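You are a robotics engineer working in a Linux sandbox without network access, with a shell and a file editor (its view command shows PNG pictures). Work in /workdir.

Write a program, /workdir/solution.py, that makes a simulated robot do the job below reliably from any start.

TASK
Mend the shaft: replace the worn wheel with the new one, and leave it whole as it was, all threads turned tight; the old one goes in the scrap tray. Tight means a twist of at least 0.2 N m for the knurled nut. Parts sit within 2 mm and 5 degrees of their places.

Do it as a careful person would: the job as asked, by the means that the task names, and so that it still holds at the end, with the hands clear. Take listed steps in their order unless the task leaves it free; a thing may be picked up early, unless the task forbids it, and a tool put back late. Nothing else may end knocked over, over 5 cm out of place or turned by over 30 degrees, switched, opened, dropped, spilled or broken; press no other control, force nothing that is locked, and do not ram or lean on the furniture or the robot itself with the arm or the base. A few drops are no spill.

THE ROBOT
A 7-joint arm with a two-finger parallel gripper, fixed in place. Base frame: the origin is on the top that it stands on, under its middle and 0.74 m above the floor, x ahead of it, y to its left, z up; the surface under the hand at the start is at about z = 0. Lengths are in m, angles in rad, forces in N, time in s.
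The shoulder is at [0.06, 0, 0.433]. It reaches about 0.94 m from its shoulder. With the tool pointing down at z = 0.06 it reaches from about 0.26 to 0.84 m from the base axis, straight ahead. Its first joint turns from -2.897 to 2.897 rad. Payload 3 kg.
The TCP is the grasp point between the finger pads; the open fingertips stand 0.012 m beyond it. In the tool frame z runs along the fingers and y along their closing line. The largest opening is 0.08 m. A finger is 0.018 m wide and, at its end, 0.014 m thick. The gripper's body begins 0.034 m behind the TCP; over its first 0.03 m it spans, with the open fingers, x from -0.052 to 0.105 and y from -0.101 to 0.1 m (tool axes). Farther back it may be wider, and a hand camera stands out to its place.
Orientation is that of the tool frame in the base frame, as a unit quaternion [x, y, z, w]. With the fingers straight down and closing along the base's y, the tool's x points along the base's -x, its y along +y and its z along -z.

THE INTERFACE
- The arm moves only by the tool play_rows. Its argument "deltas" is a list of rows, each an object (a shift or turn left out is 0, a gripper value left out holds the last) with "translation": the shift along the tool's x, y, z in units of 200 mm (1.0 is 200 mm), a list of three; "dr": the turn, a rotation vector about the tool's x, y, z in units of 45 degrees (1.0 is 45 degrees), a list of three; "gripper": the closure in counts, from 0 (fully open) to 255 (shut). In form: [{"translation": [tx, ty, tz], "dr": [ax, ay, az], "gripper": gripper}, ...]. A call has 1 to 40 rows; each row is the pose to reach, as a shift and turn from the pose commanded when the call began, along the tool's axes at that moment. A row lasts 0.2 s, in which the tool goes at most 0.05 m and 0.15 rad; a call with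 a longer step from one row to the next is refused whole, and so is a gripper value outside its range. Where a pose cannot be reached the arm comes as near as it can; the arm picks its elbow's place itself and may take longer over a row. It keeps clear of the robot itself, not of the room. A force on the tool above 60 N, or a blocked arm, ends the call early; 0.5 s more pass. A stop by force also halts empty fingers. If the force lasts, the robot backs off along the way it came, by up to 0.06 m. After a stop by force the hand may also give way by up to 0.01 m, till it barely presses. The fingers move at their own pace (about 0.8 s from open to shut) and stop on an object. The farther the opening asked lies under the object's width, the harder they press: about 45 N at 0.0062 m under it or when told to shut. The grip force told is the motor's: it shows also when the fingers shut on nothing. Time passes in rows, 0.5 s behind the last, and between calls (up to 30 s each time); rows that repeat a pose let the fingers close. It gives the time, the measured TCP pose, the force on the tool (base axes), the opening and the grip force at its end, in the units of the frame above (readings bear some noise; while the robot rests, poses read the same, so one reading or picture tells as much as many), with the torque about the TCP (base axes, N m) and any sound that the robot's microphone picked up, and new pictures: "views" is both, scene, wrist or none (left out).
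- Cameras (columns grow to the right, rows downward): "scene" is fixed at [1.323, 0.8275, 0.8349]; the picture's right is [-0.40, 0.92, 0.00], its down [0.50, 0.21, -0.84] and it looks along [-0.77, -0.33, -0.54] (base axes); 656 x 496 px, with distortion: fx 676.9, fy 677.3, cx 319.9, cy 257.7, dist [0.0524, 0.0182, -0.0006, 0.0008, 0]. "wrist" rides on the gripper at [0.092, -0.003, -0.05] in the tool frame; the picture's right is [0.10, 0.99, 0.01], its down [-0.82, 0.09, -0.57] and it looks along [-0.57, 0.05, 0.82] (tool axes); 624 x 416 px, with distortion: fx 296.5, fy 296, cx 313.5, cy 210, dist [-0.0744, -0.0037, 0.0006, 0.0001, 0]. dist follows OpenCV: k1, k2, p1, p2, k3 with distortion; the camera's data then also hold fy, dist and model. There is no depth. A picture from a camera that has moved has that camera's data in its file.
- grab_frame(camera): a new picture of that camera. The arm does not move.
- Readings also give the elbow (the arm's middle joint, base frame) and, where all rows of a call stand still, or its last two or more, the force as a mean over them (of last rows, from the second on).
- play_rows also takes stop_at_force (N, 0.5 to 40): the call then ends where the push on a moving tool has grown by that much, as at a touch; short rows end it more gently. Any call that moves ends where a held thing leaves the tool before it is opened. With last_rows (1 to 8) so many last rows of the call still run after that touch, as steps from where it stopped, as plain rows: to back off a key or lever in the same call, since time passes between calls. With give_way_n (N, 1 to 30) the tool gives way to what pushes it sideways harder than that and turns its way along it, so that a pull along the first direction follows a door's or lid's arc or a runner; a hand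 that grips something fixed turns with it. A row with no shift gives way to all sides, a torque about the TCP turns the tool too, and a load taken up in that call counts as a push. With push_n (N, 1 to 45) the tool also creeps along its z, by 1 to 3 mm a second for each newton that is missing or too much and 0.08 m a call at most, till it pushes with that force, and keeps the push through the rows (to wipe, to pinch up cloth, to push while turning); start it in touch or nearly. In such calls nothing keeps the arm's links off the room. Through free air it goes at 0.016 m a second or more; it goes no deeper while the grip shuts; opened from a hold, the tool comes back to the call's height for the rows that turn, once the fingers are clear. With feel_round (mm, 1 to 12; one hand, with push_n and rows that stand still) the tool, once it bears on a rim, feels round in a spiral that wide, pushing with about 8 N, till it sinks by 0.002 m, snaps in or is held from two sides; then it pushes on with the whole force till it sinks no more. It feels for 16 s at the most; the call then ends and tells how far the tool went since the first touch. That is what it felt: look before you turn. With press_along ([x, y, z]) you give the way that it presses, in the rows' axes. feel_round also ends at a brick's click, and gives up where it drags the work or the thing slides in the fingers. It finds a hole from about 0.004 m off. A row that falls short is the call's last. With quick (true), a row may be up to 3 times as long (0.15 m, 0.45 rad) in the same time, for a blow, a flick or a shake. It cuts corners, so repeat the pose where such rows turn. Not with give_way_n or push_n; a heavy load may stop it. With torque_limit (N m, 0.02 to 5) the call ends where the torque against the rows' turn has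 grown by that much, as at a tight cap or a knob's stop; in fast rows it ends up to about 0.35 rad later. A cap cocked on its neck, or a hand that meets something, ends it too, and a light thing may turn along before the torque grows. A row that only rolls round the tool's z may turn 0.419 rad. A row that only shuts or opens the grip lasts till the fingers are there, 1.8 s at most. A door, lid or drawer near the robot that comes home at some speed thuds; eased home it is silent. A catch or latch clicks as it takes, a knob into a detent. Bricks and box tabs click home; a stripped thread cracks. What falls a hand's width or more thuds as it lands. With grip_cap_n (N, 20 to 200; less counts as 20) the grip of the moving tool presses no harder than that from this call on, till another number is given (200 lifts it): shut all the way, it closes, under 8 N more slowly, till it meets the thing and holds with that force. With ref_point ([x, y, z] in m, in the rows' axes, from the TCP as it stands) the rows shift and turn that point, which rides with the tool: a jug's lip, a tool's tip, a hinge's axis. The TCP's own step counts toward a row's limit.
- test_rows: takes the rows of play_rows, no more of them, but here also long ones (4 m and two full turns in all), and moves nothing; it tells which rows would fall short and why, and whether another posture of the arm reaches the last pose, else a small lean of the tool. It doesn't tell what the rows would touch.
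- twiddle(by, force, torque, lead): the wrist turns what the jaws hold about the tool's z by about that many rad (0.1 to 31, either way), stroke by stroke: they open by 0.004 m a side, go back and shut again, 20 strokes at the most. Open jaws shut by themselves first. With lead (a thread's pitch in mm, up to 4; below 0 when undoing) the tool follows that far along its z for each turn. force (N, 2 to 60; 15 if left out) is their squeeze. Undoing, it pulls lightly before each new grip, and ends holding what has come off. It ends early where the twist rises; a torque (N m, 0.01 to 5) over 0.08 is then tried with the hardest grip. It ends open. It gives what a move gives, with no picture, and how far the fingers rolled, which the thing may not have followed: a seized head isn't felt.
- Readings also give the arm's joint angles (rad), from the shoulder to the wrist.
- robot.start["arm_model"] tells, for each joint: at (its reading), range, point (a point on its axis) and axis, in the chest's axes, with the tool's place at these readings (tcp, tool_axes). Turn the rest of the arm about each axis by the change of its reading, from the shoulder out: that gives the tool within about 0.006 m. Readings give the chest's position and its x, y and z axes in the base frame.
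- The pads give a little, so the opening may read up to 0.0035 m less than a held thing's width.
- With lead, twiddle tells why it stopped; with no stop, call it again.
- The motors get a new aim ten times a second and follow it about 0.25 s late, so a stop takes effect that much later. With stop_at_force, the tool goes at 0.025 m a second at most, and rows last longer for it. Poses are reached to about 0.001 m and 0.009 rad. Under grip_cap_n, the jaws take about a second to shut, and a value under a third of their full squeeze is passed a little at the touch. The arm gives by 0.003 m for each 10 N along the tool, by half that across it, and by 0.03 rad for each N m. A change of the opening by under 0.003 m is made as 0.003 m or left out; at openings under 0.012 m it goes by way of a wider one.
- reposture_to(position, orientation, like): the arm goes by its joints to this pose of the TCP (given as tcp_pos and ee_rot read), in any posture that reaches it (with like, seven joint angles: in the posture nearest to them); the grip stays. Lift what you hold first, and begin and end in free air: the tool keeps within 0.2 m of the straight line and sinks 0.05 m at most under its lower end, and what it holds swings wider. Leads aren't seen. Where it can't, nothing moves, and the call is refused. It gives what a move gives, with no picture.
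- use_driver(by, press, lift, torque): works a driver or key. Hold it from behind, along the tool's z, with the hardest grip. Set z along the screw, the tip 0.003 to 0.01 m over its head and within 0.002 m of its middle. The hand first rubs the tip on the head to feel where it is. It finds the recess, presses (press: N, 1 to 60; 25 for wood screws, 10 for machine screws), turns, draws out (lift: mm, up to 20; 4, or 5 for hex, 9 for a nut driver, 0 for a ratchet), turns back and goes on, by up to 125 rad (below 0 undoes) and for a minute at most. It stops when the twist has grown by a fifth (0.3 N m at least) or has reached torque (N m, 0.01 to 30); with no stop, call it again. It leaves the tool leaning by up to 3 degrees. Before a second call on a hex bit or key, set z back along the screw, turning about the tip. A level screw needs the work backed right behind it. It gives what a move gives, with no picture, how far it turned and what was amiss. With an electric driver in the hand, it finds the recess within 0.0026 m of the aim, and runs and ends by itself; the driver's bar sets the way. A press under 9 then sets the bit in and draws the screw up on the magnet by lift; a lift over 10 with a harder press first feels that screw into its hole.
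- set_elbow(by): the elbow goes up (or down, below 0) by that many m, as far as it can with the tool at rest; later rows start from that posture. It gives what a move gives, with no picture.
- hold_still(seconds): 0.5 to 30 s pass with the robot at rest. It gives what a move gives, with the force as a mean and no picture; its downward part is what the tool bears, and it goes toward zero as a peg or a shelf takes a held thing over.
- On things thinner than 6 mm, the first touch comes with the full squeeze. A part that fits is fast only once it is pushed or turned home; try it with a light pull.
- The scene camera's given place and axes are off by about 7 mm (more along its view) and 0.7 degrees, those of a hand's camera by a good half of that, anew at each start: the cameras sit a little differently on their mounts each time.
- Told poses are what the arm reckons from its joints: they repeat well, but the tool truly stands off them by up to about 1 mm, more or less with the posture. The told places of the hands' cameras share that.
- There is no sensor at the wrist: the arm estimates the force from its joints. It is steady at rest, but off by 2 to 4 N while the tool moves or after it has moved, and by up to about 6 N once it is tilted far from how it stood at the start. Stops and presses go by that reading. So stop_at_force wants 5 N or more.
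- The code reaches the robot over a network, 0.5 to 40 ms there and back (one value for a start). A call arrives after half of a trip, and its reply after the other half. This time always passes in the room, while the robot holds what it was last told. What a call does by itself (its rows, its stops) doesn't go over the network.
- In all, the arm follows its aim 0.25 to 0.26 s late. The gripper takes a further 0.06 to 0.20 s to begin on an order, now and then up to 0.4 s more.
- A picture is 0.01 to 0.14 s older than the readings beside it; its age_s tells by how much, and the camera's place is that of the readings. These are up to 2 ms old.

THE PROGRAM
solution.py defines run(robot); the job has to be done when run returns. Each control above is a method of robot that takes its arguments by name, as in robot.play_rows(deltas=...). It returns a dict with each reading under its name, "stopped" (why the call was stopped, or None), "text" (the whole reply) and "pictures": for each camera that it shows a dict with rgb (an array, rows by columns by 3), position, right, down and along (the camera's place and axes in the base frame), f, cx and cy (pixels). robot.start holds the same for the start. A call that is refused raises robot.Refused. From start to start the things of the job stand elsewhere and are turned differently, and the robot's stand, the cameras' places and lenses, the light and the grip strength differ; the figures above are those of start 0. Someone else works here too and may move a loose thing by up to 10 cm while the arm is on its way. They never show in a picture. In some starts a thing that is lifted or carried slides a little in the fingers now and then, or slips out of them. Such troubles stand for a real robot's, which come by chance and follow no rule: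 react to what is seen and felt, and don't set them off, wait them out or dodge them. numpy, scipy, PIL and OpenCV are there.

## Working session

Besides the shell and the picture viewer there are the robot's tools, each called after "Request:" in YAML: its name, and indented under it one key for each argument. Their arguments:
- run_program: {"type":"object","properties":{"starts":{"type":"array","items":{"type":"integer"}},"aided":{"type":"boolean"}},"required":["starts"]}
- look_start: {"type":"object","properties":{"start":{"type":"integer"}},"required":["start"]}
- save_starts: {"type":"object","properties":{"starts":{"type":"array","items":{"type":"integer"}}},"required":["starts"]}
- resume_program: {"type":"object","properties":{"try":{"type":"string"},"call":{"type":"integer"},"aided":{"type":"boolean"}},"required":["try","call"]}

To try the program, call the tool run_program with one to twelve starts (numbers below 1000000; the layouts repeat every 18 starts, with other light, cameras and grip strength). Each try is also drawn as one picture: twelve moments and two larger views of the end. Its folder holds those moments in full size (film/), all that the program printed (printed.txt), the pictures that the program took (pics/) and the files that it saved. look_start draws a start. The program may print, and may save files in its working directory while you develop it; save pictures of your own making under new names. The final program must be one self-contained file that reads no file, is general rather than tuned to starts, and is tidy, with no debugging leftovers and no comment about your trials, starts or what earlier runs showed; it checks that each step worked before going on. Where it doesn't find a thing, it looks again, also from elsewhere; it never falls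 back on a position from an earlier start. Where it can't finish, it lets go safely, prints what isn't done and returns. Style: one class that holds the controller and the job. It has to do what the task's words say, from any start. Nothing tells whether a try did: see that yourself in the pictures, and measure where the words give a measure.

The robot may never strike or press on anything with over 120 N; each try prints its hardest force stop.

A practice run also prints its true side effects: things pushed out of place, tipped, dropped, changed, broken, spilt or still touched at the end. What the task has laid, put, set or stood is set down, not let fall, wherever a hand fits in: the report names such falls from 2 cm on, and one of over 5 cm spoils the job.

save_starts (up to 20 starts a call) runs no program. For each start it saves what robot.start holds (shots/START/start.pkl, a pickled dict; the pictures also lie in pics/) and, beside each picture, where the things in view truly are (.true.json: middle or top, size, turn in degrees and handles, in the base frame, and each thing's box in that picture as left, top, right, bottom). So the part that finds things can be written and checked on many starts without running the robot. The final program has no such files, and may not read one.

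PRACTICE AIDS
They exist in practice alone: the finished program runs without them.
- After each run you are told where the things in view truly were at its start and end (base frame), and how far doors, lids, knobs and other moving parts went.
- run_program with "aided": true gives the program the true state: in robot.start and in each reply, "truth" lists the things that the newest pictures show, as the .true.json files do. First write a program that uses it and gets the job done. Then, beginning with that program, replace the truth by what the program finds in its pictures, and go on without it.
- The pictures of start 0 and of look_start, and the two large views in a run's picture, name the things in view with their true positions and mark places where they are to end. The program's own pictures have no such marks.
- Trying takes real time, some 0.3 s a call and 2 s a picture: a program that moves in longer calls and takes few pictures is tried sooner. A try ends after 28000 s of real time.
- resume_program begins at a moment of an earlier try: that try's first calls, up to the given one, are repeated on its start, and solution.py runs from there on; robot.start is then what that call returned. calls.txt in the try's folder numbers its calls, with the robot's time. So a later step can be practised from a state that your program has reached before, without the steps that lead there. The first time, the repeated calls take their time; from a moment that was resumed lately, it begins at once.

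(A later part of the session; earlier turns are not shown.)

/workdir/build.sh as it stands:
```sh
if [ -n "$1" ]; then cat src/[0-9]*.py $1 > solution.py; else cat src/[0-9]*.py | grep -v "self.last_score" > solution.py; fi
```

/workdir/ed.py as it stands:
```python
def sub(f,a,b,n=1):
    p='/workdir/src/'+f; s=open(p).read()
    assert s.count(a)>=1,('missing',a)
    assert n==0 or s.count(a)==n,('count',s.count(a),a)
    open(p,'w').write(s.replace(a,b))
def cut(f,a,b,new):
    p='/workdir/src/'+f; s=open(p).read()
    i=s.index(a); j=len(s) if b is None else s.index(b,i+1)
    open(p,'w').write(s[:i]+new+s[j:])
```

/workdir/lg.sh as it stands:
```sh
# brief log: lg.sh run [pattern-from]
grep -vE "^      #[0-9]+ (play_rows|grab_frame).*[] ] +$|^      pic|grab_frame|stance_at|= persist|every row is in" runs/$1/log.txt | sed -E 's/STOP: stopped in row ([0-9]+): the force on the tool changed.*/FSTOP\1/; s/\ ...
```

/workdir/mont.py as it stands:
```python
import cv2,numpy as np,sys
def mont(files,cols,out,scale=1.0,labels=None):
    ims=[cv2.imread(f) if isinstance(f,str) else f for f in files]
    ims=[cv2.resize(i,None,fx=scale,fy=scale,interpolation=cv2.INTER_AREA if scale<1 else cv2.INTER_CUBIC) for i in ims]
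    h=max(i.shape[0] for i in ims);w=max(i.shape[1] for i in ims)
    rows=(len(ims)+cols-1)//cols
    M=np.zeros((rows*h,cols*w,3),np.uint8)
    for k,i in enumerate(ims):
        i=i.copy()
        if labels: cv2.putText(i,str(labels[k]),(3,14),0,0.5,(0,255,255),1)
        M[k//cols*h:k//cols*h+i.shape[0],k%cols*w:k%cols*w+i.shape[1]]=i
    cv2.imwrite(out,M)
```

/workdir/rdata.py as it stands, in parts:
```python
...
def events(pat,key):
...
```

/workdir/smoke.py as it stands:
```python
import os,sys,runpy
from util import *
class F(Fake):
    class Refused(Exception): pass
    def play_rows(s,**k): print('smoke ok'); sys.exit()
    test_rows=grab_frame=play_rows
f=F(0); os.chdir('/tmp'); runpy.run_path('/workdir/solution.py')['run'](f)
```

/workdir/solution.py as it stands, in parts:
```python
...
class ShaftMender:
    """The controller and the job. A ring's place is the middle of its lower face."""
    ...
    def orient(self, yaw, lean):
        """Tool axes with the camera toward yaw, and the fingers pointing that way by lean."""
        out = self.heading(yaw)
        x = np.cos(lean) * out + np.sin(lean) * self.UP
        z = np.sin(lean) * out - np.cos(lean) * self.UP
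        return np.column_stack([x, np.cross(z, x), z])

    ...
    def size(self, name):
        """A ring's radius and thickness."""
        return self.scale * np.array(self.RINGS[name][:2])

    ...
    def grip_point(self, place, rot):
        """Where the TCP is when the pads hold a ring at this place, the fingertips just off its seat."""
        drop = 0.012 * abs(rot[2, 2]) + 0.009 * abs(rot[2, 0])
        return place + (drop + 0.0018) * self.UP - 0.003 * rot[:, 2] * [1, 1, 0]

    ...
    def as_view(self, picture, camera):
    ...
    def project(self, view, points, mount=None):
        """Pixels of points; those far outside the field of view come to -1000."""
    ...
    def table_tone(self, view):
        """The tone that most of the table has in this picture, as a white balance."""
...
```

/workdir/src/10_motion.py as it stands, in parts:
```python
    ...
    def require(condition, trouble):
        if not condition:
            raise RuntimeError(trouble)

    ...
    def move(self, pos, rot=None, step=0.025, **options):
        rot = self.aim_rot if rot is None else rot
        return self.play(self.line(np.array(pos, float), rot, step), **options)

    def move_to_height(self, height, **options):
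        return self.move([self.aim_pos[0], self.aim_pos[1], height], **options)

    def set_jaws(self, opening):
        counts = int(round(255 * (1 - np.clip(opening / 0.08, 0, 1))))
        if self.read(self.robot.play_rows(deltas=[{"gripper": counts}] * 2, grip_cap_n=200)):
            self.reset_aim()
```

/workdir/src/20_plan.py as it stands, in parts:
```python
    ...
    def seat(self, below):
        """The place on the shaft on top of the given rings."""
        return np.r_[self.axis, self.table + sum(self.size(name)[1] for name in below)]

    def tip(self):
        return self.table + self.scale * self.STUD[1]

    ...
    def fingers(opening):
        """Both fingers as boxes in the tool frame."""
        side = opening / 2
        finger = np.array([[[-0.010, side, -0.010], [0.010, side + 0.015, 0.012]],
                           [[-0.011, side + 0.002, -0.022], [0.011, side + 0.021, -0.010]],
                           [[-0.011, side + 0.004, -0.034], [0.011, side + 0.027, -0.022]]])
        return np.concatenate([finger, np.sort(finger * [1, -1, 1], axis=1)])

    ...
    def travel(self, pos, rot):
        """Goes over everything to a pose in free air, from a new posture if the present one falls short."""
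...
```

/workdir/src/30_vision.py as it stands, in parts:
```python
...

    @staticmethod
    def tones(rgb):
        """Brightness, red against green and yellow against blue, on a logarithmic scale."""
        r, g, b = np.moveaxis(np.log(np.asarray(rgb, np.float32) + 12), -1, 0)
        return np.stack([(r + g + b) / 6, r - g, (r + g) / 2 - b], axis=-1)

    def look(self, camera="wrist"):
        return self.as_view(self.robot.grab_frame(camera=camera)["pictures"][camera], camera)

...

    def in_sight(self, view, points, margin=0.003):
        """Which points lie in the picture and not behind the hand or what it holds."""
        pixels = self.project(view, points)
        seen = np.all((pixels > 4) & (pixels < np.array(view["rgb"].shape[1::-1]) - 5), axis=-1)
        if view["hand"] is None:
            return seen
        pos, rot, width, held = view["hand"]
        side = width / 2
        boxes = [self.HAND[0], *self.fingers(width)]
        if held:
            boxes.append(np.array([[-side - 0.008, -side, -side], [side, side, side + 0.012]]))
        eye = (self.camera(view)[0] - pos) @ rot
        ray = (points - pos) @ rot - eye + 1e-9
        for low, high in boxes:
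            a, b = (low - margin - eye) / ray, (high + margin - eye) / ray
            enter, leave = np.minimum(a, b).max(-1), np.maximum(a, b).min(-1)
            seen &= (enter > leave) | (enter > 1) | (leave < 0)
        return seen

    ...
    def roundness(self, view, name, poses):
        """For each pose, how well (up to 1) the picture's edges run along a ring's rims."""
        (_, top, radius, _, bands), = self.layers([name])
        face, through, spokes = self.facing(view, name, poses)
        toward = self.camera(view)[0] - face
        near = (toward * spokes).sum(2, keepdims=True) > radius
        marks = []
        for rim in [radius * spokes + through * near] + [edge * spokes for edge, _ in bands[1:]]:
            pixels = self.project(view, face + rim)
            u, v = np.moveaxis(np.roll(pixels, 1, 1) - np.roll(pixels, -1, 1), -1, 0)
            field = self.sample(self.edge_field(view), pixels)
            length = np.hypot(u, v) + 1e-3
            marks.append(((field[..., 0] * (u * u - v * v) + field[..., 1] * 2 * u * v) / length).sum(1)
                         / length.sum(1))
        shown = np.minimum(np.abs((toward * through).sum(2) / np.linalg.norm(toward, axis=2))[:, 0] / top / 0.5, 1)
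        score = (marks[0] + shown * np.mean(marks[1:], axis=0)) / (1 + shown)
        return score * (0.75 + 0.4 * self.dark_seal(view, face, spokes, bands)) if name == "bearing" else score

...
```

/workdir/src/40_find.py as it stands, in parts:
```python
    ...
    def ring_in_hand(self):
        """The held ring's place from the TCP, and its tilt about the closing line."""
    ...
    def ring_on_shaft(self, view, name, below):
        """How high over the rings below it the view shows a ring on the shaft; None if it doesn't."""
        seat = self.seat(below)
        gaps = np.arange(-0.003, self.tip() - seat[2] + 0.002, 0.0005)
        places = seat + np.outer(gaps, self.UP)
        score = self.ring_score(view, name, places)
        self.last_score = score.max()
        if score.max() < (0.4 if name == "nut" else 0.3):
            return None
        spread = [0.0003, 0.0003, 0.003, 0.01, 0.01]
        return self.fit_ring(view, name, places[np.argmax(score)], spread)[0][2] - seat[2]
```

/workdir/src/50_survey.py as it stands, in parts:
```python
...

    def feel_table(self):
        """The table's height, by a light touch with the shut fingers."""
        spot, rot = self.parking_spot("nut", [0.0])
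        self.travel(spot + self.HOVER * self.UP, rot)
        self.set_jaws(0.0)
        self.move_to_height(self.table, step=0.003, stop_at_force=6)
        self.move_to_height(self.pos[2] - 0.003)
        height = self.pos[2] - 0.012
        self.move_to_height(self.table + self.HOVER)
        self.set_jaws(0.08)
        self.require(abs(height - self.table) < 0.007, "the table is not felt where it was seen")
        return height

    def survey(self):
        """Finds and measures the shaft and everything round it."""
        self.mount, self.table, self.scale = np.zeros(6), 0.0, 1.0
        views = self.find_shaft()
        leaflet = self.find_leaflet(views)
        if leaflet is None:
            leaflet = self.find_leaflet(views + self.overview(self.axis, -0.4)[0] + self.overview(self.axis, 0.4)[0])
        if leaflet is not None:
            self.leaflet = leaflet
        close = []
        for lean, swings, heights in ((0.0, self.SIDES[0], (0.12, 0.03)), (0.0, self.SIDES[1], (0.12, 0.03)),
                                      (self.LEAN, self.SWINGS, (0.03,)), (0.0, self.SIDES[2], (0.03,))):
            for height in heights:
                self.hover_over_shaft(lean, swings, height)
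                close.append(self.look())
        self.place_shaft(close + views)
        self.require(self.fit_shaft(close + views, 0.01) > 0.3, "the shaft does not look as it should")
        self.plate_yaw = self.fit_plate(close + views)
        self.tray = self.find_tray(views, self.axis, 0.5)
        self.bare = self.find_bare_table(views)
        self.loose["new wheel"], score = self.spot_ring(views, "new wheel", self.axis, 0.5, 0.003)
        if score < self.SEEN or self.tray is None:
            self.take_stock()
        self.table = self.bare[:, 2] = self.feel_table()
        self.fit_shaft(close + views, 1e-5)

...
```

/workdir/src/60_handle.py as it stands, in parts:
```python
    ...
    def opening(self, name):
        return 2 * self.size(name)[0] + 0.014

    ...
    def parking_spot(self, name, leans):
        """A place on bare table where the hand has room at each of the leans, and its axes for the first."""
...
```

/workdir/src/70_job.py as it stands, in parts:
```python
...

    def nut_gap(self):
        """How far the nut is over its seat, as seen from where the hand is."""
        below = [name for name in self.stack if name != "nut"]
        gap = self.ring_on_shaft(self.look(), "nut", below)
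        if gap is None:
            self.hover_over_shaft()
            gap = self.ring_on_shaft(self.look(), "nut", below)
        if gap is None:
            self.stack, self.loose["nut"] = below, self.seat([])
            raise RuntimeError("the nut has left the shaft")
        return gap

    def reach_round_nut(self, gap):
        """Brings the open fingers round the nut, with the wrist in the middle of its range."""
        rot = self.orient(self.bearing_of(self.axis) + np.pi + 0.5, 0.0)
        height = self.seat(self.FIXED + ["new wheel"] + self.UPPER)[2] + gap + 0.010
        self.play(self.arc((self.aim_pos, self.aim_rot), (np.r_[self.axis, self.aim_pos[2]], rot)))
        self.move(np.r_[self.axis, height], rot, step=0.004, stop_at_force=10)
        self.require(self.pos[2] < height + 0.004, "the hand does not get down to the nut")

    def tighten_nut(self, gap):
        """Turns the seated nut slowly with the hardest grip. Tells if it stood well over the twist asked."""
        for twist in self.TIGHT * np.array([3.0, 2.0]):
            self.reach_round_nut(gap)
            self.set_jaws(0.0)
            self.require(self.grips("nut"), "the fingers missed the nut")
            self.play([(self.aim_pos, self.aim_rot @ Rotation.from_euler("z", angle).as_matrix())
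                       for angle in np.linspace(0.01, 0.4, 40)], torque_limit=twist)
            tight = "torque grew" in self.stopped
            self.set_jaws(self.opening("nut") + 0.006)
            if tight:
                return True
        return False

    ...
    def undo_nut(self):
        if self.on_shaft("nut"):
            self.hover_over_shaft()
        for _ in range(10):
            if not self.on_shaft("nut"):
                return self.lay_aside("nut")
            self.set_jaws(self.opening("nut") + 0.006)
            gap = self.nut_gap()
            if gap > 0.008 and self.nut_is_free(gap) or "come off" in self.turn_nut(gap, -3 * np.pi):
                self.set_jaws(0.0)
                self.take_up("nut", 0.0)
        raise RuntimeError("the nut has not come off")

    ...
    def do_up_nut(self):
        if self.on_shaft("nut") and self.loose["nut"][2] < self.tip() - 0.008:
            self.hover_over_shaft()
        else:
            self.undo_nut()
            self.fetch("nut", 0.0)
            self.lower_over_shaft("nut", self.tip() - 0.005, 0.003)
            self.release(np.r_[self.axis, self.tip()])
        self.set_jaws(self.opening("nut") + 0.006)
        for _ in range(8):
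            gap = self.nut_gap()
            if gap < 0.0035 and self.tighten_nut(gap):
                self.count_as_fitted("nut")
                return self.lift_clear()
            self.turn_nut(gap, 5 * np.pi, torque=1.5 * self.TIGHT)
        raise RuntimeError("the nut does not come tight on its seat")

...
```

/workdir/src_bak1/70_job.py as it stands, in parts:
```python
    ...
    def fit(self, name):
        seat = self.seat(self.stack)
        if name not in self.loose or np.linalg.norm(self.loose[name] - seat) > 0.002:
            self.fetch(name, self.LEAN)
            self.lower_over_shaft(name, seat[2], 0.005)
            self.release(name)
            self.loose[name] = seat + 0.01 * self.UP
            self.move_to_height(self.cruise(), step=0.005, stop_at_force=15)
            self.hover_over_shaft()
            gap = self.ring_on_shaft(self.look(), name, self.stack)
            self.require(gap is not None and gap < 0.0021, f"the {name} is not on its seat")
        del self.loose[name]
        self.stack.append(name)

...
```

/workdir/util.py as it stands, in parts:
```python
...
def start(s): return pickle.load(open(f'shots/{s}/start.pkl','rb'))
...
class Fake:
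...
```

```bash
cd /workdir && for d in runs/028* runs/034* runs/027*; do echo -n "$(basename $d) "; grep "= ring_on_shaft \[view nut" $d/log.txt | sed -E 's/.*-> ([-0-9.None]+) .*score ([0-9.]+).*/\1:\2/' | tr '\n' ' '; echo; done | sed 's/0\.0\([0-9][0-9][0-9]\):/\1:/g'
```

```text
028_start18 019:0.69 052:0.74 076:0.62 103:0.72 123:0.69 124:0.76 077:0.77 038:0.65 007:0.58 
028_start21 034:0.61 061:0.69 088:0.74 110:0.87 069:0.79 026:0.53 014:0.61 
028_start22 035:0.73 067:0.77 093:0.8 116:0.83 117:0.71 076:0.7 036:0.63 021:0.59 
028_start23 002:0.72 033:0.65 057:0.72 086:0.73 109:0.77 121:0.91 079:0.82 034:0.67 008:0.52 
028_start24 019:0.77 047:0.78 069:0.76 094:0.77 115:0.84 074:0.7 033:0.68 010:0.58 
028_start26 046:0.66 076:0.68 103:0.7 130:0.73 137:0.78 092:0.84 042:0.78 012:0.59 
028_start29 003:0.75 028:0.68 055:0.73 081:0.7 107:0.65 128:0.75 087:0.75 048:0.68 007:0.69 
028_start30 032:0.69 065:0.63 095:0.6 110:0.81 
028_start31 025:0.73 055:0.73 084:0.64 090:0.71 049:0.68 012:0.53 
028_start33 006:0.76 034:0.67 059:0.77 083:0.65 102:0.74 060:0.79 020:0.55 011:0.5 
028_start34 030:0.71 053:0.63 082:0.57 104:0.74 057:0.73 021:0.59 
028_start35 009:0.68 030:0.66 069:0.59 095:0.71 119:0.71 121:0.82 083:0.69 040:0.68 005:0.57 
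034_start19 008:0.78 040:0.78 063:0.68 089:0.78 101:0.72 061:0.75 020:0.5 005:0.55 
034_start20 -000:0.68 029:0.49 049:0.54 075:0.57 098:0.76 050:0.59 016:0.52 002:0.42 
034_start25 007:0.7 036:0.77 070:0.69 094:0.81 119:0.76 114:0.82 073:0.67 031:0.64 029:0.43 
034_start27 -000:0.74 024:0.66 049:0.68 077:0.67 098:0.72 101:0.8 055:0.69 014:0.58 001:0.62 
034_start28 002:0.64 026:0.78 055:0.75 080:0.78 099:0.6 057:0.65 028:0.49 005:0.52 
034_start30 034:0.69 067:0.64 095:0.57 104:0.75 060:0.65 019:0.53 004:0.62 
034_start32 021:0.69 047:0.73 074:0.56 100:0.71 102:0.82 057:0.74 016:0.57 009:0.5 
034_start36 024:0.68 049:0.52 075:0.77 099:0.49 126:0.76 079:0.66 047:0.48 009:0.47 
034_start39 024:0.73 057:0.76 083:0.69 105:0.78 063:0.8 023:0.61 007:0.57 
034_start40 021:0.77 050:0.71 076:0.78 099:0.78 105:0.77 063:0.69 022:0.65 008:0.56 
034_start41 005:0.73 032:0.71 057:0.75 084:0.65 110:0.73 123:0.83 080:0.68 035:0.72 009:0.43 
034_start53 008:0.75 038:0.68 062:0.68 088:0.73 115:0.65 121:0.78 077:0.72 036:0.69 002:0.41 
027_start1 001:0.69 034:0.75 059:0.74 086:0.8 099:0.61 056:0.73 016:0.52 000:0.54 
027_start17 007:0.74 037:0.68 060:0.65 086:0.67 114:0.68 118:0.79 073:0.76 031:0.69 -003:0.53 
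027_start7 014:0.65 043:0.76 067:0.7 092:0.77 113:0.75 074:0.71 030:0.64 010:0.52 
027_start9 -001:0.78 028:0.67 049:0.7 078:0.77 101:0.75 106:0.83 058:0.75 019:0.63 003:0.59 
```

```bash
cd /workdir && for n in "new wheel" spacer bearing collar; do echo -n "$n: "; cat runs/028*/log.txt runs/034*/log.txt runs/027*/log.txt | grep "= ring_on_shaft \[view $n" | sed -E 's/.*-> ([-0-9.None]+) .*score ([0-9.]+).*/\2(\1)/' | sort | head -5| tr '\n' ' '; echo -n " maxgap "; cat runs/028*/log.txt runs/034*/log.txt runs/027*/log.txt | grep "= ring_on_shaft \[view $n" | sed -E 's/.*-> ([-0-9.None]+) .*score ([0-9.]+).*/\1/' | sort -g | tail -3 | tr '\n' ' '; echo; done; grep -h -A1 ">> press_home" runs/034*/log.txt | head -0;  grep -h -A3 ">> press_home" runs/034*/log.txt | grep "35}" | cut -c1-150 | head -13
```

```text
new wheel: 0.55(-0.0007) 0.57(-0.0007) 0.58(-0.0001) 0.58(-0.0003) 0.58(-0.0008)  maxgap -0.0001 -0.0001 -0.0000 
spacer: 0.41(-0.0013) 0.42(-0.0013) 0.42(-0.0016) 0.42(-0.0025) 0.42(-0.0027)  maxgap -0.0008 -0.0003 0.0000 
bearing: 0.43(0.0005) 0.44(-0.0007) 0.44(0.0015) 0.46(-0.0007) 0.49(-0.0004)  maxgap 0.0012 0.0015 0.0015 
collar: 0.43(-0.0011) 0.45(-0.0019) 0.47(-0.0019) 0.48(-0.0018) 0.49(-0.0020)  maxgap -0.0003 0.0005 0.0006 
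      #218 play_rows 18 {'stop_at_force': 35} t 511.7 [0.4807, 0.2275, 0.1157] F [-9.6, -4.8, 26.7] w 0.0273 0.2 j [ 0.25  0.49  0.19  2.41 -0.35  0.2
      #285 play_rows 18 {'stop_at_force': 35} t 591.4 [0.2401, -0.387, 0.1123] F [-3.8, 8.7, 28.9] w 0.0272 0.3 j [-0.89  0.43 -0.16  2.57  0.42  0.16
      #229 play_rows 18 {'stop_at_force': 35} t 532.4 [0.5995, 0.4933, 0.1111] F [-9.7, -9.3, 24.9] w 0.0269 0.0 j [ 0.63  1.02  0.14  1.33 -0.17  0.8
      #216 play_rows 18 {'stop_at_force': 35} t 503.6 [0.488, 0.0237, 0.1102] F [-7.3, 1.4, 27.0] w 0.0268 0.0 j [ 0.06  0.43 -0.    2.57  0.    0.14 
      #230 play_rows 18 {'stop_at_force': 35} t 527.3 [0.4856, 0.1963, 0.1084] F [-9.0, -3.2, 27.1] w 0.0268 0.6 j [ 0.25  0.49  0.13  2.44 -0.3   0.2
      #251 play_rows 19 {'stop_at_force': 35} t 483.6 [0.4065, 0.0285, 0.114] F [-5.4, 3.9, 28.6] w 0.0276 0.0 j [-1.54 -0.98  2.02  2.67  1.66  0.85 
      #225 play_rows 18 {'stop_at_force': 35} t 468.6 [0.389, -0.1324, 0.113] F [-0.8, -0.2, 1.6] w 0.0269 0.1 j [-0.36  0.34  0.    2.8   0.12  0.01 
      #231 play_rows 18 {'stop_at_force': 35} t 522.8 [0.2759, 0.4049, 0.1156] F [-7.8, -7.8, 29.0] w 0.0276 0.1 j [ 0.76  0.47  0.23  2.47 -0.46  0.2
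      #240 play_rows 18 {'stop_at_force': 35} t 482.7 [0.4992, -0.0178, 0.1167] F [-7.4, -0.3, 24.9] w 0.0268 0.1 j [-0.05  0.42  0.01  2.55 -0.02  0.
      #308 play_rows 18 {'stop_at_force': 35} t 606.4 [0.2139, 0.4567, 0.1062] F [-4.8, -10.7, 24.6] w 0.0272 0.1 j [ 0.7   0.58  0.43  2.35 -0.76  0.
      #228 play_rows 18 {'stop_at_force': 35} t 542.8 [0.3328, -0.2879, 0.1121] F [-6.0, 7.0, 27.8] w 0.0269 0.1 j [-0.9   0.39  0.04  2.67 -0.18  0.0
      #417 play_rows 18 {'stop_at_force': 35} t 780.7 [0.4439, 0.0416, 0.1106] F [-6.3, -1.7, 27.2] w 0.0269 0.2 j [ 0.11  0.38  0.    2.7   0.02  0.0
```

```bash
cd /workdir && python3 - <<'E'
from ed import *
cut('70_job.py','    def nut_gap','    def reach_round_nut','''    def nut_gap(self):
        """How far the nut is over its seat, as felt with a fingertip on either side of the stud."""
        below = [name for name in self.stack if name != "nut"]
        face = self.seat(below + ["nut"])[2]
        self.move(np.r_[self.axis, self.tip() + 0.03], step=0.008)
        self.set_jaws(2 * self.STUD[0] + 0.009)
        gap = self.touch(face - 0.006) - face
        self.set_jaws(self.opening("nut"))
        if gap < -0.005:
            self.stack, self.loose["nut"] = below, self.seat([])
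            raise RuntimeError("the nut has left the shaft")
        return gap

''')
sub('70_job.py','''            self.set_jaws(self.opening("nut") + 0.006)
            gap = self.nut_gap()''','''            gap = self.nut_gap()''')
sub('70_job.py','''        self.set_jaws(self.opening("nut") + 0.006)
        for _ in range(8):''','''        for _ in range(8):''')
sub('70_job.py','self.opening("nut") + 0.006','self.opening("nut")',0)
sub('70_job.py','gap < 0.0035','gap < 0.002')
cut('50_survey.py','    def feel_table','    def survey','''    def touch(self, lowest):
        """Lowers the fingertips gently, about that low at most, and tells how high they came to rest."""
        for _ in range(3):
            self.move_to_height(lowest + 0.012, step=0.0015, stop_at_force=6)
            halt = self.pos[2]
            self.move_to_height(halt - 0.003, step=0.0015)
            if self.pos[2] > halt - 0.0015:
                break
        height = self.pos[2] - 0.012
        self.move_to_height(self.pos[2] + 0.006)
        return height

    def feel_table(self):
        """The table's height, by a light touch with the shut fingers."""
        spot, rot = self.parking_spot("nut", [0.0])
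        self.travel(spot + self.HOVER * self.UP, rot)
        self.set_jaws(0.0)
        height = self.touch(self.table - 0.012)
        self.move_to_height(self.table + self.HOVER)
        self.set_jaws(0.08)
        self.require(abs(height - self.table) < 0.007, "the table is not felt where it was seen")
        return height

''')
sub('40_find.py','(0.4 if name == "nut" else 0.3)','0.3')
E
sh lg.sh 034_start36 200 | grep -B4 -A12 "ring_in_hand.*score 0.44"; sh lg.sh 034_start30 200 | grep -B4 -A2 "spot_ring \[V .*0.0015\] .* 0.54"
```

```text
>> grasp [new wheel [ 0.5142 0.5661 -0.0007] R 0.0000]
>> lower_over_shaft [new wheel 0.0610 0.0050]
 TRUTH new wheel [0.276, 0.406] [0.15, 0.167] 0
 = fit_ring [view new wheel [0.2747 0.4055 0.1487] [0.0040 0.0040 0.0040 0.1000 0.1000]] -> [[0.2757 0.4058 0.1481] [-0.0218 -0.0085 0.9997]] 0.0s 
 = ring_in_hand [] -> [[-0.0009 -0.0011 -0.0172] 0.0179] 0.1s score 0.44 ring at [0.2757 0.4058 0.1481]
 #176 p 32 f10 t 425.7 [0.2768, 0.4066, 0.0768] F [-2.2, 0.4, 1.5] w 0.0517 45.0 j [ 0.78 0.87 0.31 1.8 -0.23 1.31 0.17] FSTOP32
 TRUTH new wheel [0.277, 0.405] [0.061, 0.079] 0
 = fit_ring [view new wheel [0.2759 0.405 0.06 ] [0.0003 0.0003 0.0030 0.0100 0.0100]] -> [[0.2759 0.4051 0.0606] [-0.0001 0.0001 1. ]] 0.0s 
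 = ring_on_shaft [view new wheel ] -> -0.0003 0.0s score 0.58 
>> persist [fit spacer]
STATE 182
>> pick_up [spacer 0.7854]
 = approach [spacer [ 0.5058 0.2548 -0.0006] [0.7854 0.0000 0.2094 0.3840 0.5411]] -> [R 0.0000] 0.1s 
 = spot_ring [V spacer [ 0.5058 0.2548 -0.0006] 0.0150 0.0015] -> [[ 0.5058 0.2548 -0.0005] 0.8079] 0.0s 
 = fit_ring [view spacer [ 0.5058 0.2548 -0.0005] [0.0030 0.0030 0.0003 0.0100 0.0100]] -> [[ 0.5057 0.2549 -0.0006] [ 0.0038 -0.0019 1. ]] 0.0s 
>> grasp [spacer [ 0.5057 0.2549 -0.0006] R 0.0000]
>> lower_over_shaft [spacer 0.0783 0.0050]
 = spot_ring [V nut [ 0.4705 0.0313 -0.0048] 0.0090 0.0030] -> [[0.4615 0.0373 0.0032] 0.0582] 0.0s 
 = spot_ring [V nut [0.5183 0.0372 0.4331] 0.5100 0.0030] -> [[ 0.4643 0.0882 -0.0048] 0.6884] 0.9s 
>> pick_up [nut 0.0000]
 = approach [nut [ 0.4643 0.0882 -0.0048] [0.0000 0.0000 0.2094 0.3840 0.5411]] -> [R 0.0000] 0.6s 
 = spot_ring [V nut [ 0.4643 0.0882 -0.0048] 0.0150 0.0015] -> [[ 0.4613 0.0867 -0.0048] 0.5424] 0.0s 
 = fit_ring [view nut [ 0.4613 0.0867 -0.0048] [0.0030 0.0030 0.0003 0.0100 0.0100]] -> [[ 0.4613 0.087 -0.0048] [0.0002 0.0005 1. ]] 0.0s 
>> grasp [nut [ 0.4613 0.087 -0.0048] R 0.0000]
```

```bash
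cd /workdir && k=$(grep -B6 "ring_in_hand.*score 0.44" runs/034_start36/log.txt | grep " pic " | awk '{print $2}'); echo $k; f=$(ls runs/034_start36/pics/*_wrist.png | sed -n "$((k+1))p"); echo $f; cp $f v/a.png
```

```text
25
runs/034_start36/pics/198_wrist.png
```

View /workdir/v/a.png

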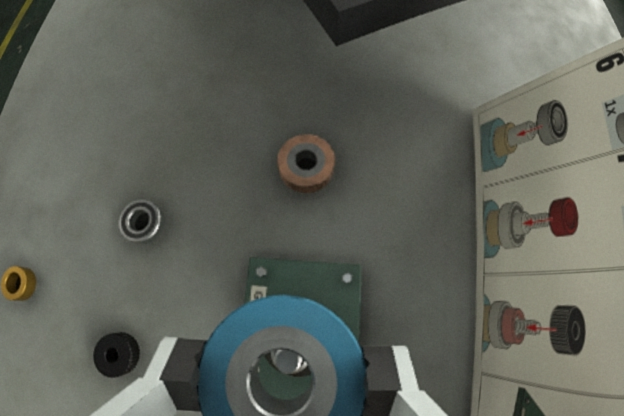

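```bash
cd /workdir && sh build.sh src/dev_log.py && cat util.py | head -30 && python3 - <<'E'
from util import *
from solution import ShaftMender
out=[]
for s in range(80):
    f=Fake(s); m=ShaftMender(f); v=m.as_view(f.start['pictures']['wrist'],'wrist')
    row=[]
    for name,lean in (('new wheel',m.LEAN),('collar',m.LEAN),('nut',0.),('bearing',0.)):
        R=m.orient(0,lean); place=-m.grip_point(np.zeros(3),R)+m.size(name)[1]*m.UP
        p=m.pos+m.rot@(R.T@place)
        row.append(m.project(v,p[None])[0][1])
    out.append((row[0],s,np.round(row),v['rgb'].shape,np.round((v['eye']-m.pos)@m.rot,3),np.round(v['axes'][2]@m.rot,2),v['focal'][0]))
out.sort(key=lambda x:x[0])
for o in out[:4]+out[-8:]: print(*o[1:])
E
```

```text
import cv2,numpy as np,json,pickle,glob,os
from scipy.spatial.transform import Rotation as R
from mont import mont
np.set_printoptions(precision=4,suppress=True,linewidth=160)
def proj(c,P):
    P=np.atleast_2d(P)-np.array(c['position'])
    M=np.array([c['right'],c['down'],c['along']])
    q=P@M.T
    x,y=q[:,0]/q[:,2],q[:,1]/q[:,2]
    k1,k2,p1,p2,k3=c['dist']
    r=x*x+y*y
    g=1+k1*r+k2*r*r+k3*r**3
    return np.c_[c['f']*(x*g+2*p1*x*y+p2*(r+2*x*x))+c['cx'],c['fy']*(y*g+p1*(r+2*y*y)+2*p2*x*y)+c['cy']]
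def start(s): return pickle.load(open(f'shots/{s}/start.pkl','rb'))
def truth(s):
    out={}
    for cam in('scene','wrist'):
        for x in json.load(open(f'shots/{s}/pics/000_{cam}.true.json'))['things']:
            if 'centre' in x:
                n=x['name']
                if n=='brass spacer' and x['centre'][2]<.065: n='low spacer'
                out[n]=x
            else: out['traytop']=x
    return out
def ortho(c,centre,half,res,z,yaw=0):
    a=np.arange(-half,half,res); X,Y=np.meshgrid(a,-a)
    P=np.c_[centre[0]+np.cos(yaw)*X.ravel()-np.sin(yaw)*Y.ravel(),centre[1]+np.sin(yaw)*X.ravel()+np.cos(yaw)*Y.ravel(),np.full(X.size,z)]
    u=proj(c,P).reshape(*X.shape,2).astype(np.float32)
    return cv2.remap(np.ascontiguousarray(c['rgb'][:,:,::-1]),u,None,cv2.INTER_CUBIC)
def layout(s):
70 [271. 268. 276. 271.] (416, 624, 3) [ 0.089  0.002 -0.046] [-0.63 -0.04  0.78] 185.9
78 [271. 269. 276. 271.] (416, 624, 3) [ 0.085  0.    -0.051] [-0.6   0.03  0.8 ] 181.9
46 [273. 270. 278. 273.] (416, 624, 3) [ 0.088 -0.005 -0.049] [-0.62 -0.02  0.78] 187.1
18 [274. 271. 279. 274.] (416, 624, 3) [ 0.089 -0.002 -0.052] [-0.59  0.01  0.8 ] 194.3
57 [342. 338. 349. 341.] (416, 624, 3) [ 0.088  0.003 -0.047] [-0.5  -0.03  0.87] 225.0
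12 [344. 339. 352. 344.] (416, 624, 3) [ 0.092 -0.005 -0.051] [-0.59 -0.01  0.81] 309.1
0 [347. 343. 355. 347.] (416, 624, 3) [ 0.092 -0.002 -0.051] [-0.56  0.05  0.82] 296.5
73 [348. 344. 357. 348.] (416, 624, 3) [ 0.083  0.005 -0.047] [-0.53  0.03  0.84] 289.2
53 [349. 345. 357. 349.] (416, 624, 3) [ 0.088  0.005 -0.051] [-0.5  -0.04  0.87] 273.7
68 [362. 357. 370. 361.] (416, 624, 3) [ 0.091 -0.001 -0.05 ] [-0.52  0.04  0.85] 290.4
36 [385. 380. 393. 385.] (416, 624, 3) [ 0.091  0.007 -0.051] [-0.5  -0.02  0.87] 306.8
50 [387. 381. 397. 387.] (416, 624, 3) [ 0.084  0.006 -0.047] [-0.52  0.    0.85] 337.7
```

```bash
cd /workdir && python3 - <<'E'
from ed import *
sub('30_vision.py','''            length = np.hypot(u, v) + 1e-3
            marks.append(((field[..., 0] * (u * u - v * v) + field[..., 1] * 2 * u * v) / length).sum(1)
                         / length.sum(1))
''','''            length, inside = np.hypot(u, v) + 1e-3, self.in_picture(view, pixels)
            along = (field[..., 0] * (u * u - v * v) + field[..., 1] * 2 * u * v) / length
            marks.append((along * inside).sum(1) / np.maximum((length * inside).sum(1), length.sum(1) / 2))
''')
sub('30_vision.py','''    def in_sight(self, view, points, margin=0.003):
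        """Which points lie in the picture and not behind the hand or what it holds."""
        pixels = self.project(view, points)
        seen = np.all((pixels > 4) & (pixels < np.array(view["rgb"].shape[1::-1]) - 5), axis=-1)
''','''    @staticmethod
    def in_picture(view, pixels):
        return np.all((pixels > 4) & (pixels < np.array(view["rgb"].shape[1::-1]) - 5), axis=-1)

    def in_sight(self, view, points, margin=0.003):
        """Which points lie in the picture and not behind the hand or what it holds."""
        seen = self.in_picture(view, self.project(view, points))
''')
E
sh build.sh src/dev_log.py; cat t_h.py; python3 - <<'E'
from rdata import *
for d,m,name,view,t,l in events('034_start36','ring_in_hand'):
    m.look=lambda:view
    o,tilt=m.ring_in_hand()
    print(d,name,np.round((m.pos+o-t)*1e3,1),round(tilt,3),round(m.last_score,2),l.split('score')[1][:6])
E
```

```text
from rdata import *
import collections
E=collections.defaultdict(list)
old=ShaftMender.layers
def patch(c):
    def layers(s,names,*a,**k):
        L=old(s,names,*a,**k)
        if len(names)==1:
            f,t,r,sd,b=L[0]; L=[(f+c,t-c,r-c,sd,[(b[0][0]-c,b[0][1])]+b[1:])]
        return L
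    ShaftMender.layers=layers
for pat in('023','027'):
  for r,m,n,v,p,l in events(pat,'ring_in_hand'):
    if 'start17' in r and pat=='023' and n=='bearing': continue
    m.look=lambda: v; ah=np.cross(m.UP,m.rot[:,1])
    for c in(0,):
        patch(c)
        try: o,t=m.ring_in_hand()
        except RuntimeError: continue
        e=m.pos+o-p
        if abs(t)<.1: E[n,round(np.degrees(np.arcsin(m.rot[2,0]))/45),c].append([e@ah,e@m.rot[:,1],e[2]])
for k in sorted(E): print(k,len(E[k]),(np.mean(E[k],0)*1e3).round(1),(np.std(E[k],0)*1e3).round(1))
034_start36 new wheel [-0.5  0.  -1.8] 0.026 0.68  0.44 
034_start36 spacer [-0.7  0.5 -1.7] 0.023 0.75  0.66 
034_start36 bearing [-0.7 -0.2  0.7] -0.006 0.77  0.79 
034_start36 collar [-0.5  0.5 -0.9] 0.018 0.75  0.71 
034_start36 nut [-0.7 -0.4 -0.1] -0.007 0.74  0.78 
```

Request:
save_starts:
  starts: [80,81,82,83,84,85,86,87,88,89,90,91,92,93,94,95,96,97,98,99]

```text
shots/80: start.pkl, pics/000_scene.true.json, pics/000_wrist.true.json
shots/81: start.pkl, pics/000_scene.true.json, pics/000_wrist.true.json
shots/82: start.pkl, pics/000_scene.true.json, pics/000_wrist.true.json
shots/83: start.pkl, pics/000_scene.true.json, pics/000_wrist.true.json
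shots/84: start.pkl, pics/000_scene.true.json, pics/000_wrist.true.json
shots/85: start.pkl, pics/000_scene.true.json, pics/000_wrist.true.json
shots/86: start.pkl, pics/000_scene.true.json, pics/000_wrist.true.json
shots/87: start.pkl, pics/000_scene.true.json, pics/000_wrist.true.json
shots/88: start.pkl, pics/000_scene.true.json, pics/000_wrist.true.json
shots/89: start.pkl, pics/000_scene.true.json, pics/000_wrist.true.json
shots/90: start.pkl, pics/000_scene.true.json, pics/000_wrist.true.json
shots/91: start.pkl, pics/000_scene.true.json, pics/000_wrist.true.json
shots/92: start.pkl, pics/000_scene.true.json, pics/000_wrist.true.json
shots/93: start.pkl, pics/000_scene.true.json, pics/000_wrist.true.json
shots/94: start.pkl, pics/000_scene.true.json, pics/000_wrist.true.json
shots/95: start.pkl, pics/000_scene.true.json, pics/000_wrist.true.json
shots/96: start.pkl, pics/000_scene.true.json, pics/000_wrist.true.json
shots/97: start.pkl, pics/000_scene.true.json, pics/000_wrist.true.json
shots/98: start.pkl, pics/000_scene.true.json, pics/000_wrist.true.json
shots/99: start.pkl, pics/000_scene.true.json, pics/000_wrist.true.json
```

Request:
save_starts:
  starts: [100,101,102,103,104,105,106,107,108,109,110,111,112,113,114,115,116,117,118,119]

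```text
shots/100: start.pkl, pics/000_scene.true.json, pics/000_wrist.true.json
shots/101: start.pkl, pics/000_scene.true.json, pics/000_wrist.true.json
shots/102: start.pkl, pics/000_scene.true.json, pics/000_wrist.true.json
shots/103: start.pkl, pics/000_scene.true.json, pics/000_wrist.true.json
shots/104: start.pkl, pics/000_scene.true.json, pics/000_wrist.true.json
shots/105: start.pkl, pics/000_scene.true.json, pics/000_wrist.true.json
shots/106: start.pkl, pics/000_scene.true.json, pics/000_wrist.true.json
shots/107: start.pkl, pics/000_scene.true.json, pics/000_wrist.true.json
shots/108: start.pkl, pics/000_scene.true.json, pics/000_wrist.true.json
shots/109: start.pkl, pics/000_scene.true.json, pics/000_wrist.true.json
shots/110: start.pkl, pics/000_scene.true.json, pics/000_wrist.true.json
shots/111: start.pkl, pics/000_scene.true.json, pics/000_wrist.true.json
shots/112: start.pkl, pics/000_scene.true.json, pics/000_wrist.true.json
shots/113: start.pkl, pics/000_scene.true.json, pics/000_wrist.true.json
shots/114: start.pkl, pics/000_scene.true.json, pics/000_wrist.true.json
shots/115: start.pkl, pics/000_scene.true.json, pics/000_wrist.true.json
shots/116: start.pkl, pics/000_scene.true.json, pics/000_wrist.true.json
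shots/117: start.pkl, pics/000_scene.true.json, pics/000_wrist.true.json
shots/118: start.pkl, pics/000_scene.true.json, pics/000_wrist.true.json
shots/119: start.pkl, pics/000_scene.true.json, pics/000_wrist.true.json
```

Request:
save_starts:
  starts: [120,121,122,123,124,125,126,127,128,129,130,131,132,133,134,135,136,137,138,139]

```text
shots/120: start.pkl, pics/000_scene.true.json, pics/000_wrist.true.json
shots/121: start.pkl, pics/000_scene.true.json, pics/000_wrist.true.json
shots/122: start.pkl, pics/000_scene.true.json, pics/000_wrist.true.json
shots/123: start.pkl, pics/000_scene.true.json, pics/000_wrist.true.json
shots/124: start.pkl, pics/000_scene.true.json, pics/000_wrist.true.json
shots/125: start.pkl, pics/000_scene.true.json, pics/000_wrist.true.json
shots/126: start.pkl, pics/000_scene.true.json, pics/000_wrist.true.json
shots/127: start.pkl, pics/000_scene.true.json, pics/000_wrist.true.json
shots/128: start.pkl, pics/000_scene.true.json, pics/000_wrist.true.json
shots/129: start.pkl, pics/000_scene.true.json, pics/000_wrist.true.json
shots/130: start.pkl, pics/000_scene.true.json, pics/000_wrist.true.json
shots/131: start.pkl, pics/000_scene.true.json, pics/000_wrist.true.json
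shots/132: start.pkl, pics/000_scene.true.json, pics/000_wrist.true.json
shots/133: start.pkl, pics/000_scene.true.json, pics/000_wrist.true.json
shots/134: start.pkl, pics/000_scene.true.json, pics/000_wrist.true.json
shots/135: start.pkl, pics/000_scene.true.json, pics/000_wrist.true.json
shots/136: start.pkl, pics/000_scene.true.json, pics/000_wrist.true.json
shots/137: start.pkl, pics/000_scene.true.json, pics/000_wrist.true.json
shots/138: start.pkl, pics/000_scene.true.json, pics/000_wrist.true.json
shots/139: start.pkl, pics/000_scene.true.json, pics/000_wrist.true.json
```

Request:
save_starts:
  starts: [140,141,142,143,144,145,146,147,148,149,150,151,152,153,154,155,156,157,158,159]

```text
shots/140: start.pkl, pics/000_scene.true.json, pics/000_wrist.true.json
shots/141: start.pkl, pics/000_scene.true.json, pics/000_wrist.true.json
shots/142: start.pkl, pics/000_scene.true.json, pics/000_wrist.true.json
shots/143: start.pkl, pics/000_scene.true.json, pics/000_wrist.true.json
shots/144: start.pkl, pics/000_scene.true.json, pics/000_wrist.true.json
shots/145: start.pkl, pics/000_scene.true.json, pics/000_wrist.true.json
shots/146: start.pkl, pics/000_scene.true.json, pics/000_wrist.true.json
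shots/147: start.pkl, pics/000_scene.true.json, pics/000_wrist.true.json
shots/148: start.pkl, pics/000_scene.true.json, pics/000_wrist.true.json
shots/149: start.pkl, pics/000_scene.true.json, pics/000_wrist.true.json
shots/150: start.pkl, pics/000_scene.true.json, pics/000_wrist.true.json
shots/151: start.pkl, pics/000_scene.true.json, pics/000_wrist.true.json
shots/152: start.pkl, pics/000_scene.true.json, pics/000_wrist.true.json
shots/153: start.pkl, pics/000_scene.true.json, pics/000_wrist.true.json
shots/154: start.pkl, pics/000_scene.true.json, pics/000_wrist.true.json
shots/155: start.pkl, pics/000_scene.true.json, pics/000_wrist.true.json
shots/156: start.pkl, pics/000_scene.true.json, pics/000_wrist.true.json
shots/157: start.pkl, pics/000_scene.true.json, pics/000_wrist.true.json
shots/158: start.pkl, pics/000_scene.true.json, pics/000_wrist.true.json
shots/159: start.pkl, pics/000_scene.true.json, pics/000_wrist.true.json
```

```bash
cd /workdir && cat > t_ext.py <<'E'
from util import *
from solution import ShaftMender
rows={}
for s in range(160):
    f=Fake(s); m=ShaftMender(f); pic=f.start['pictures']['wrist']; v=m.as_view(pic,'wrist')
    R=m.orient(0,0); place=-m.grip_point(np.zeros(3),R)+m.size('nut')[1]*m.UP
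    row=m.project(v,(m.pos+m.rot@(R.T@place))[None])[0][1]
    t=m.table_tone(v)
    g=pic['rgb'].astype(np.float32).mean(2)
    hp=g-cv2.GaussianBlur(g,(0,0),1.5); noise=np.median(np.abs(hp))/np.median(g+12)
    a=np.hypot(cv2.Sobel(g,-1,1,0),cv2.Sobel(g,-1,0,1)); gb=cv2.GaussianBlur(g,(0,0),1.5); b=np.hypot(cv2.Sobel(gb,-1,1,0),cv2.Sobel(gb,-1,0,1))
    sharp=np.percentile(a,99.8)/np.percentile(b,99.8)
    al=v['axes'][2]@m.rot
    rows[s]=dict(f=v['focal'][0],row=row,bright=np.exp(2*t[0])-12,rg=t[1],yb=t[2],noise=noise,sharp=sharp,tilt=al[0],side=al[1],h=pic['rgb'].shape[0],sat=(pic['rgb'].max(2)>250).mean())
for k in rows[0]:
    o=sorted(rows,key=lambda s:rows[s][k])
    print(k,' '.join('%d:%.3g'%(s,rows[s][k]) for s in o[:4]),'| med %.3g |'%rows[o[80]][k],' '.join('%d:%.3g'%(s,rows[s][k]) for s in o[-4:]))
E
python3 t_ext.py
```

```text
f 40:169 54:171 37:173 7:175 | med 197 | 120:309 138:309 156:309 50:338
row 70:276 78:276 46:278 18:279 | med 309 | 73:357 68:370 36:393 50:397
bright 0:66.2 90:66.2 108:66.2 126:66.2 | med 115 | 135:155 153:155 63:161 73:165
rg 18:-0.226 66:-0.223 76:-0.132 6:-0.116 | med -0.000834 | 142:0.0552 68:0.0598 47:0.0636 71:0.0662
yb 18:-0.172 66:-0.107 41:-0.0561 46:-0.0387 | med 0.0556 | 106:0.18 124:0.18 142:0.18 53:0.198
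noise 63:0.00445 23:0.00484 53:0.00531 35:0.0054 | med 0.0102 | 126:0.0182 144:0.0182 70:0.0186 20:0.0187
sharp 0:1.39 90:1.39 108:1.39 126:1.39 | med 1.77 | 113:2.18 131:2.18 149:2.18 64:2.19
tilt 70:-0.629 20:-0.629 59:-0.629 30:-0.623 | med -0.562 | 97:-0.488 115:-0.488 133:-0.488 151:-0.488
side 39:-0.0715 11:-0.0653 83:-0.0653 101:-0.0653 | med -0.0053 | 114:0.0677 132:0.0677 150:0.0677 48:0.068
h 0:416 1:416 2:416 3:416 | med 416 | 156:416 157:416 158:416 159:416
sat 0:0 2:0 3:0 6:0 | med 0.000705 | 88:0.132 106:0.132 124:0.132 142:0.132
```

```bash
cd /workdir && grep -n -A8 "class Fake" util.py
```

```text
34:class Fake:
35-    def __init__(s,k): s.start=start(k if k<80 else k%18)
36-def world(s):
37-    from solution import ShaftMender
38-    m=ShaftMender(Fake(s)); T=layout(s)
39-    m.axis=np.array(T['worn wheel']['centre'][:2])
40-    w=T['new wheel']; m.table=w['foot_top_z'][0]; m.loose['new wheel']=np.r_[w['centre'][:2],m.table]
41-    m.plate_yaw=np.radians(T['worn wheel']['yaw'])
42-    t=T['traytop']; m.tray=(np.array(t['top'][:2]),np.radians(t['yaw']),np.array(t['size'][:2])/2+.006)
```

```bash
cd /workdir && sed -i "s/start(k if k<80 else k%18)/start(k if os.path.exists(f'\/workdir\/shots\/{k}') else k%18)/" util.py && python3 t_ext.py
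```

```text
f 149:163 98:164 102:166 97:167 | med 196 | 36:307 12:309 113:328 50:338
row 70:276 78:276 131:278 46:278 | med 309 | 68:370 99:370 36:393 50:397
bright 0:66.2 2:67.4 54:75.4 20:77.1 | med 117 | 63:161 144:164 139:164 73:165
rg 18:-0.226 66:-0.223 127:-0.157 84:-0.144 | med -0.0162 | 123:0.0868 120:0.0997 90:0.116 152:0.14
yb 18:-0.172 66:-0.107 84:-0.0997 124:-0.0872 | med 0.0674 | 16:0.18 98:0.19 53:0.198 102:0.204
noise 63:0.00445 23:0.00484 140:0.00512 84:0.00523 | med 0.00916 | 1:0.0181 0:0.0182 70:0.0186 20:0.0187
sharp 0:1.39 142:1.46 132:1.48 33:1.48 | med 1.78 | 64:2.19 146:2.2 94:2.3 121:2.37
tilt 154:-0.631 159:-0.631 156:-0.63 70:-0.629 | med -0.551 | 114:-0.49 124:-0.49 107:-0.49 7:-0.488
side 39:-0.0715 137:-0.0696 11:-0.0653 127:-0.0652 | med -0.0053 | 115:0.066 125:0.0671 6:0.0677 48:0.068
h 0:416 1:416 2:416 3:416 | med 416 | 156:416 157:416 158:416 159:416
sat 0:0 2:0 3:0 6:0 | med 0.0013 | 144:0.101 84:0.111 15:0.115 16:0.132
```

```bash
cd /workdir && sh build.sh src/dev_log.py && python3 smoke.py
```

```text
smoke ok
```

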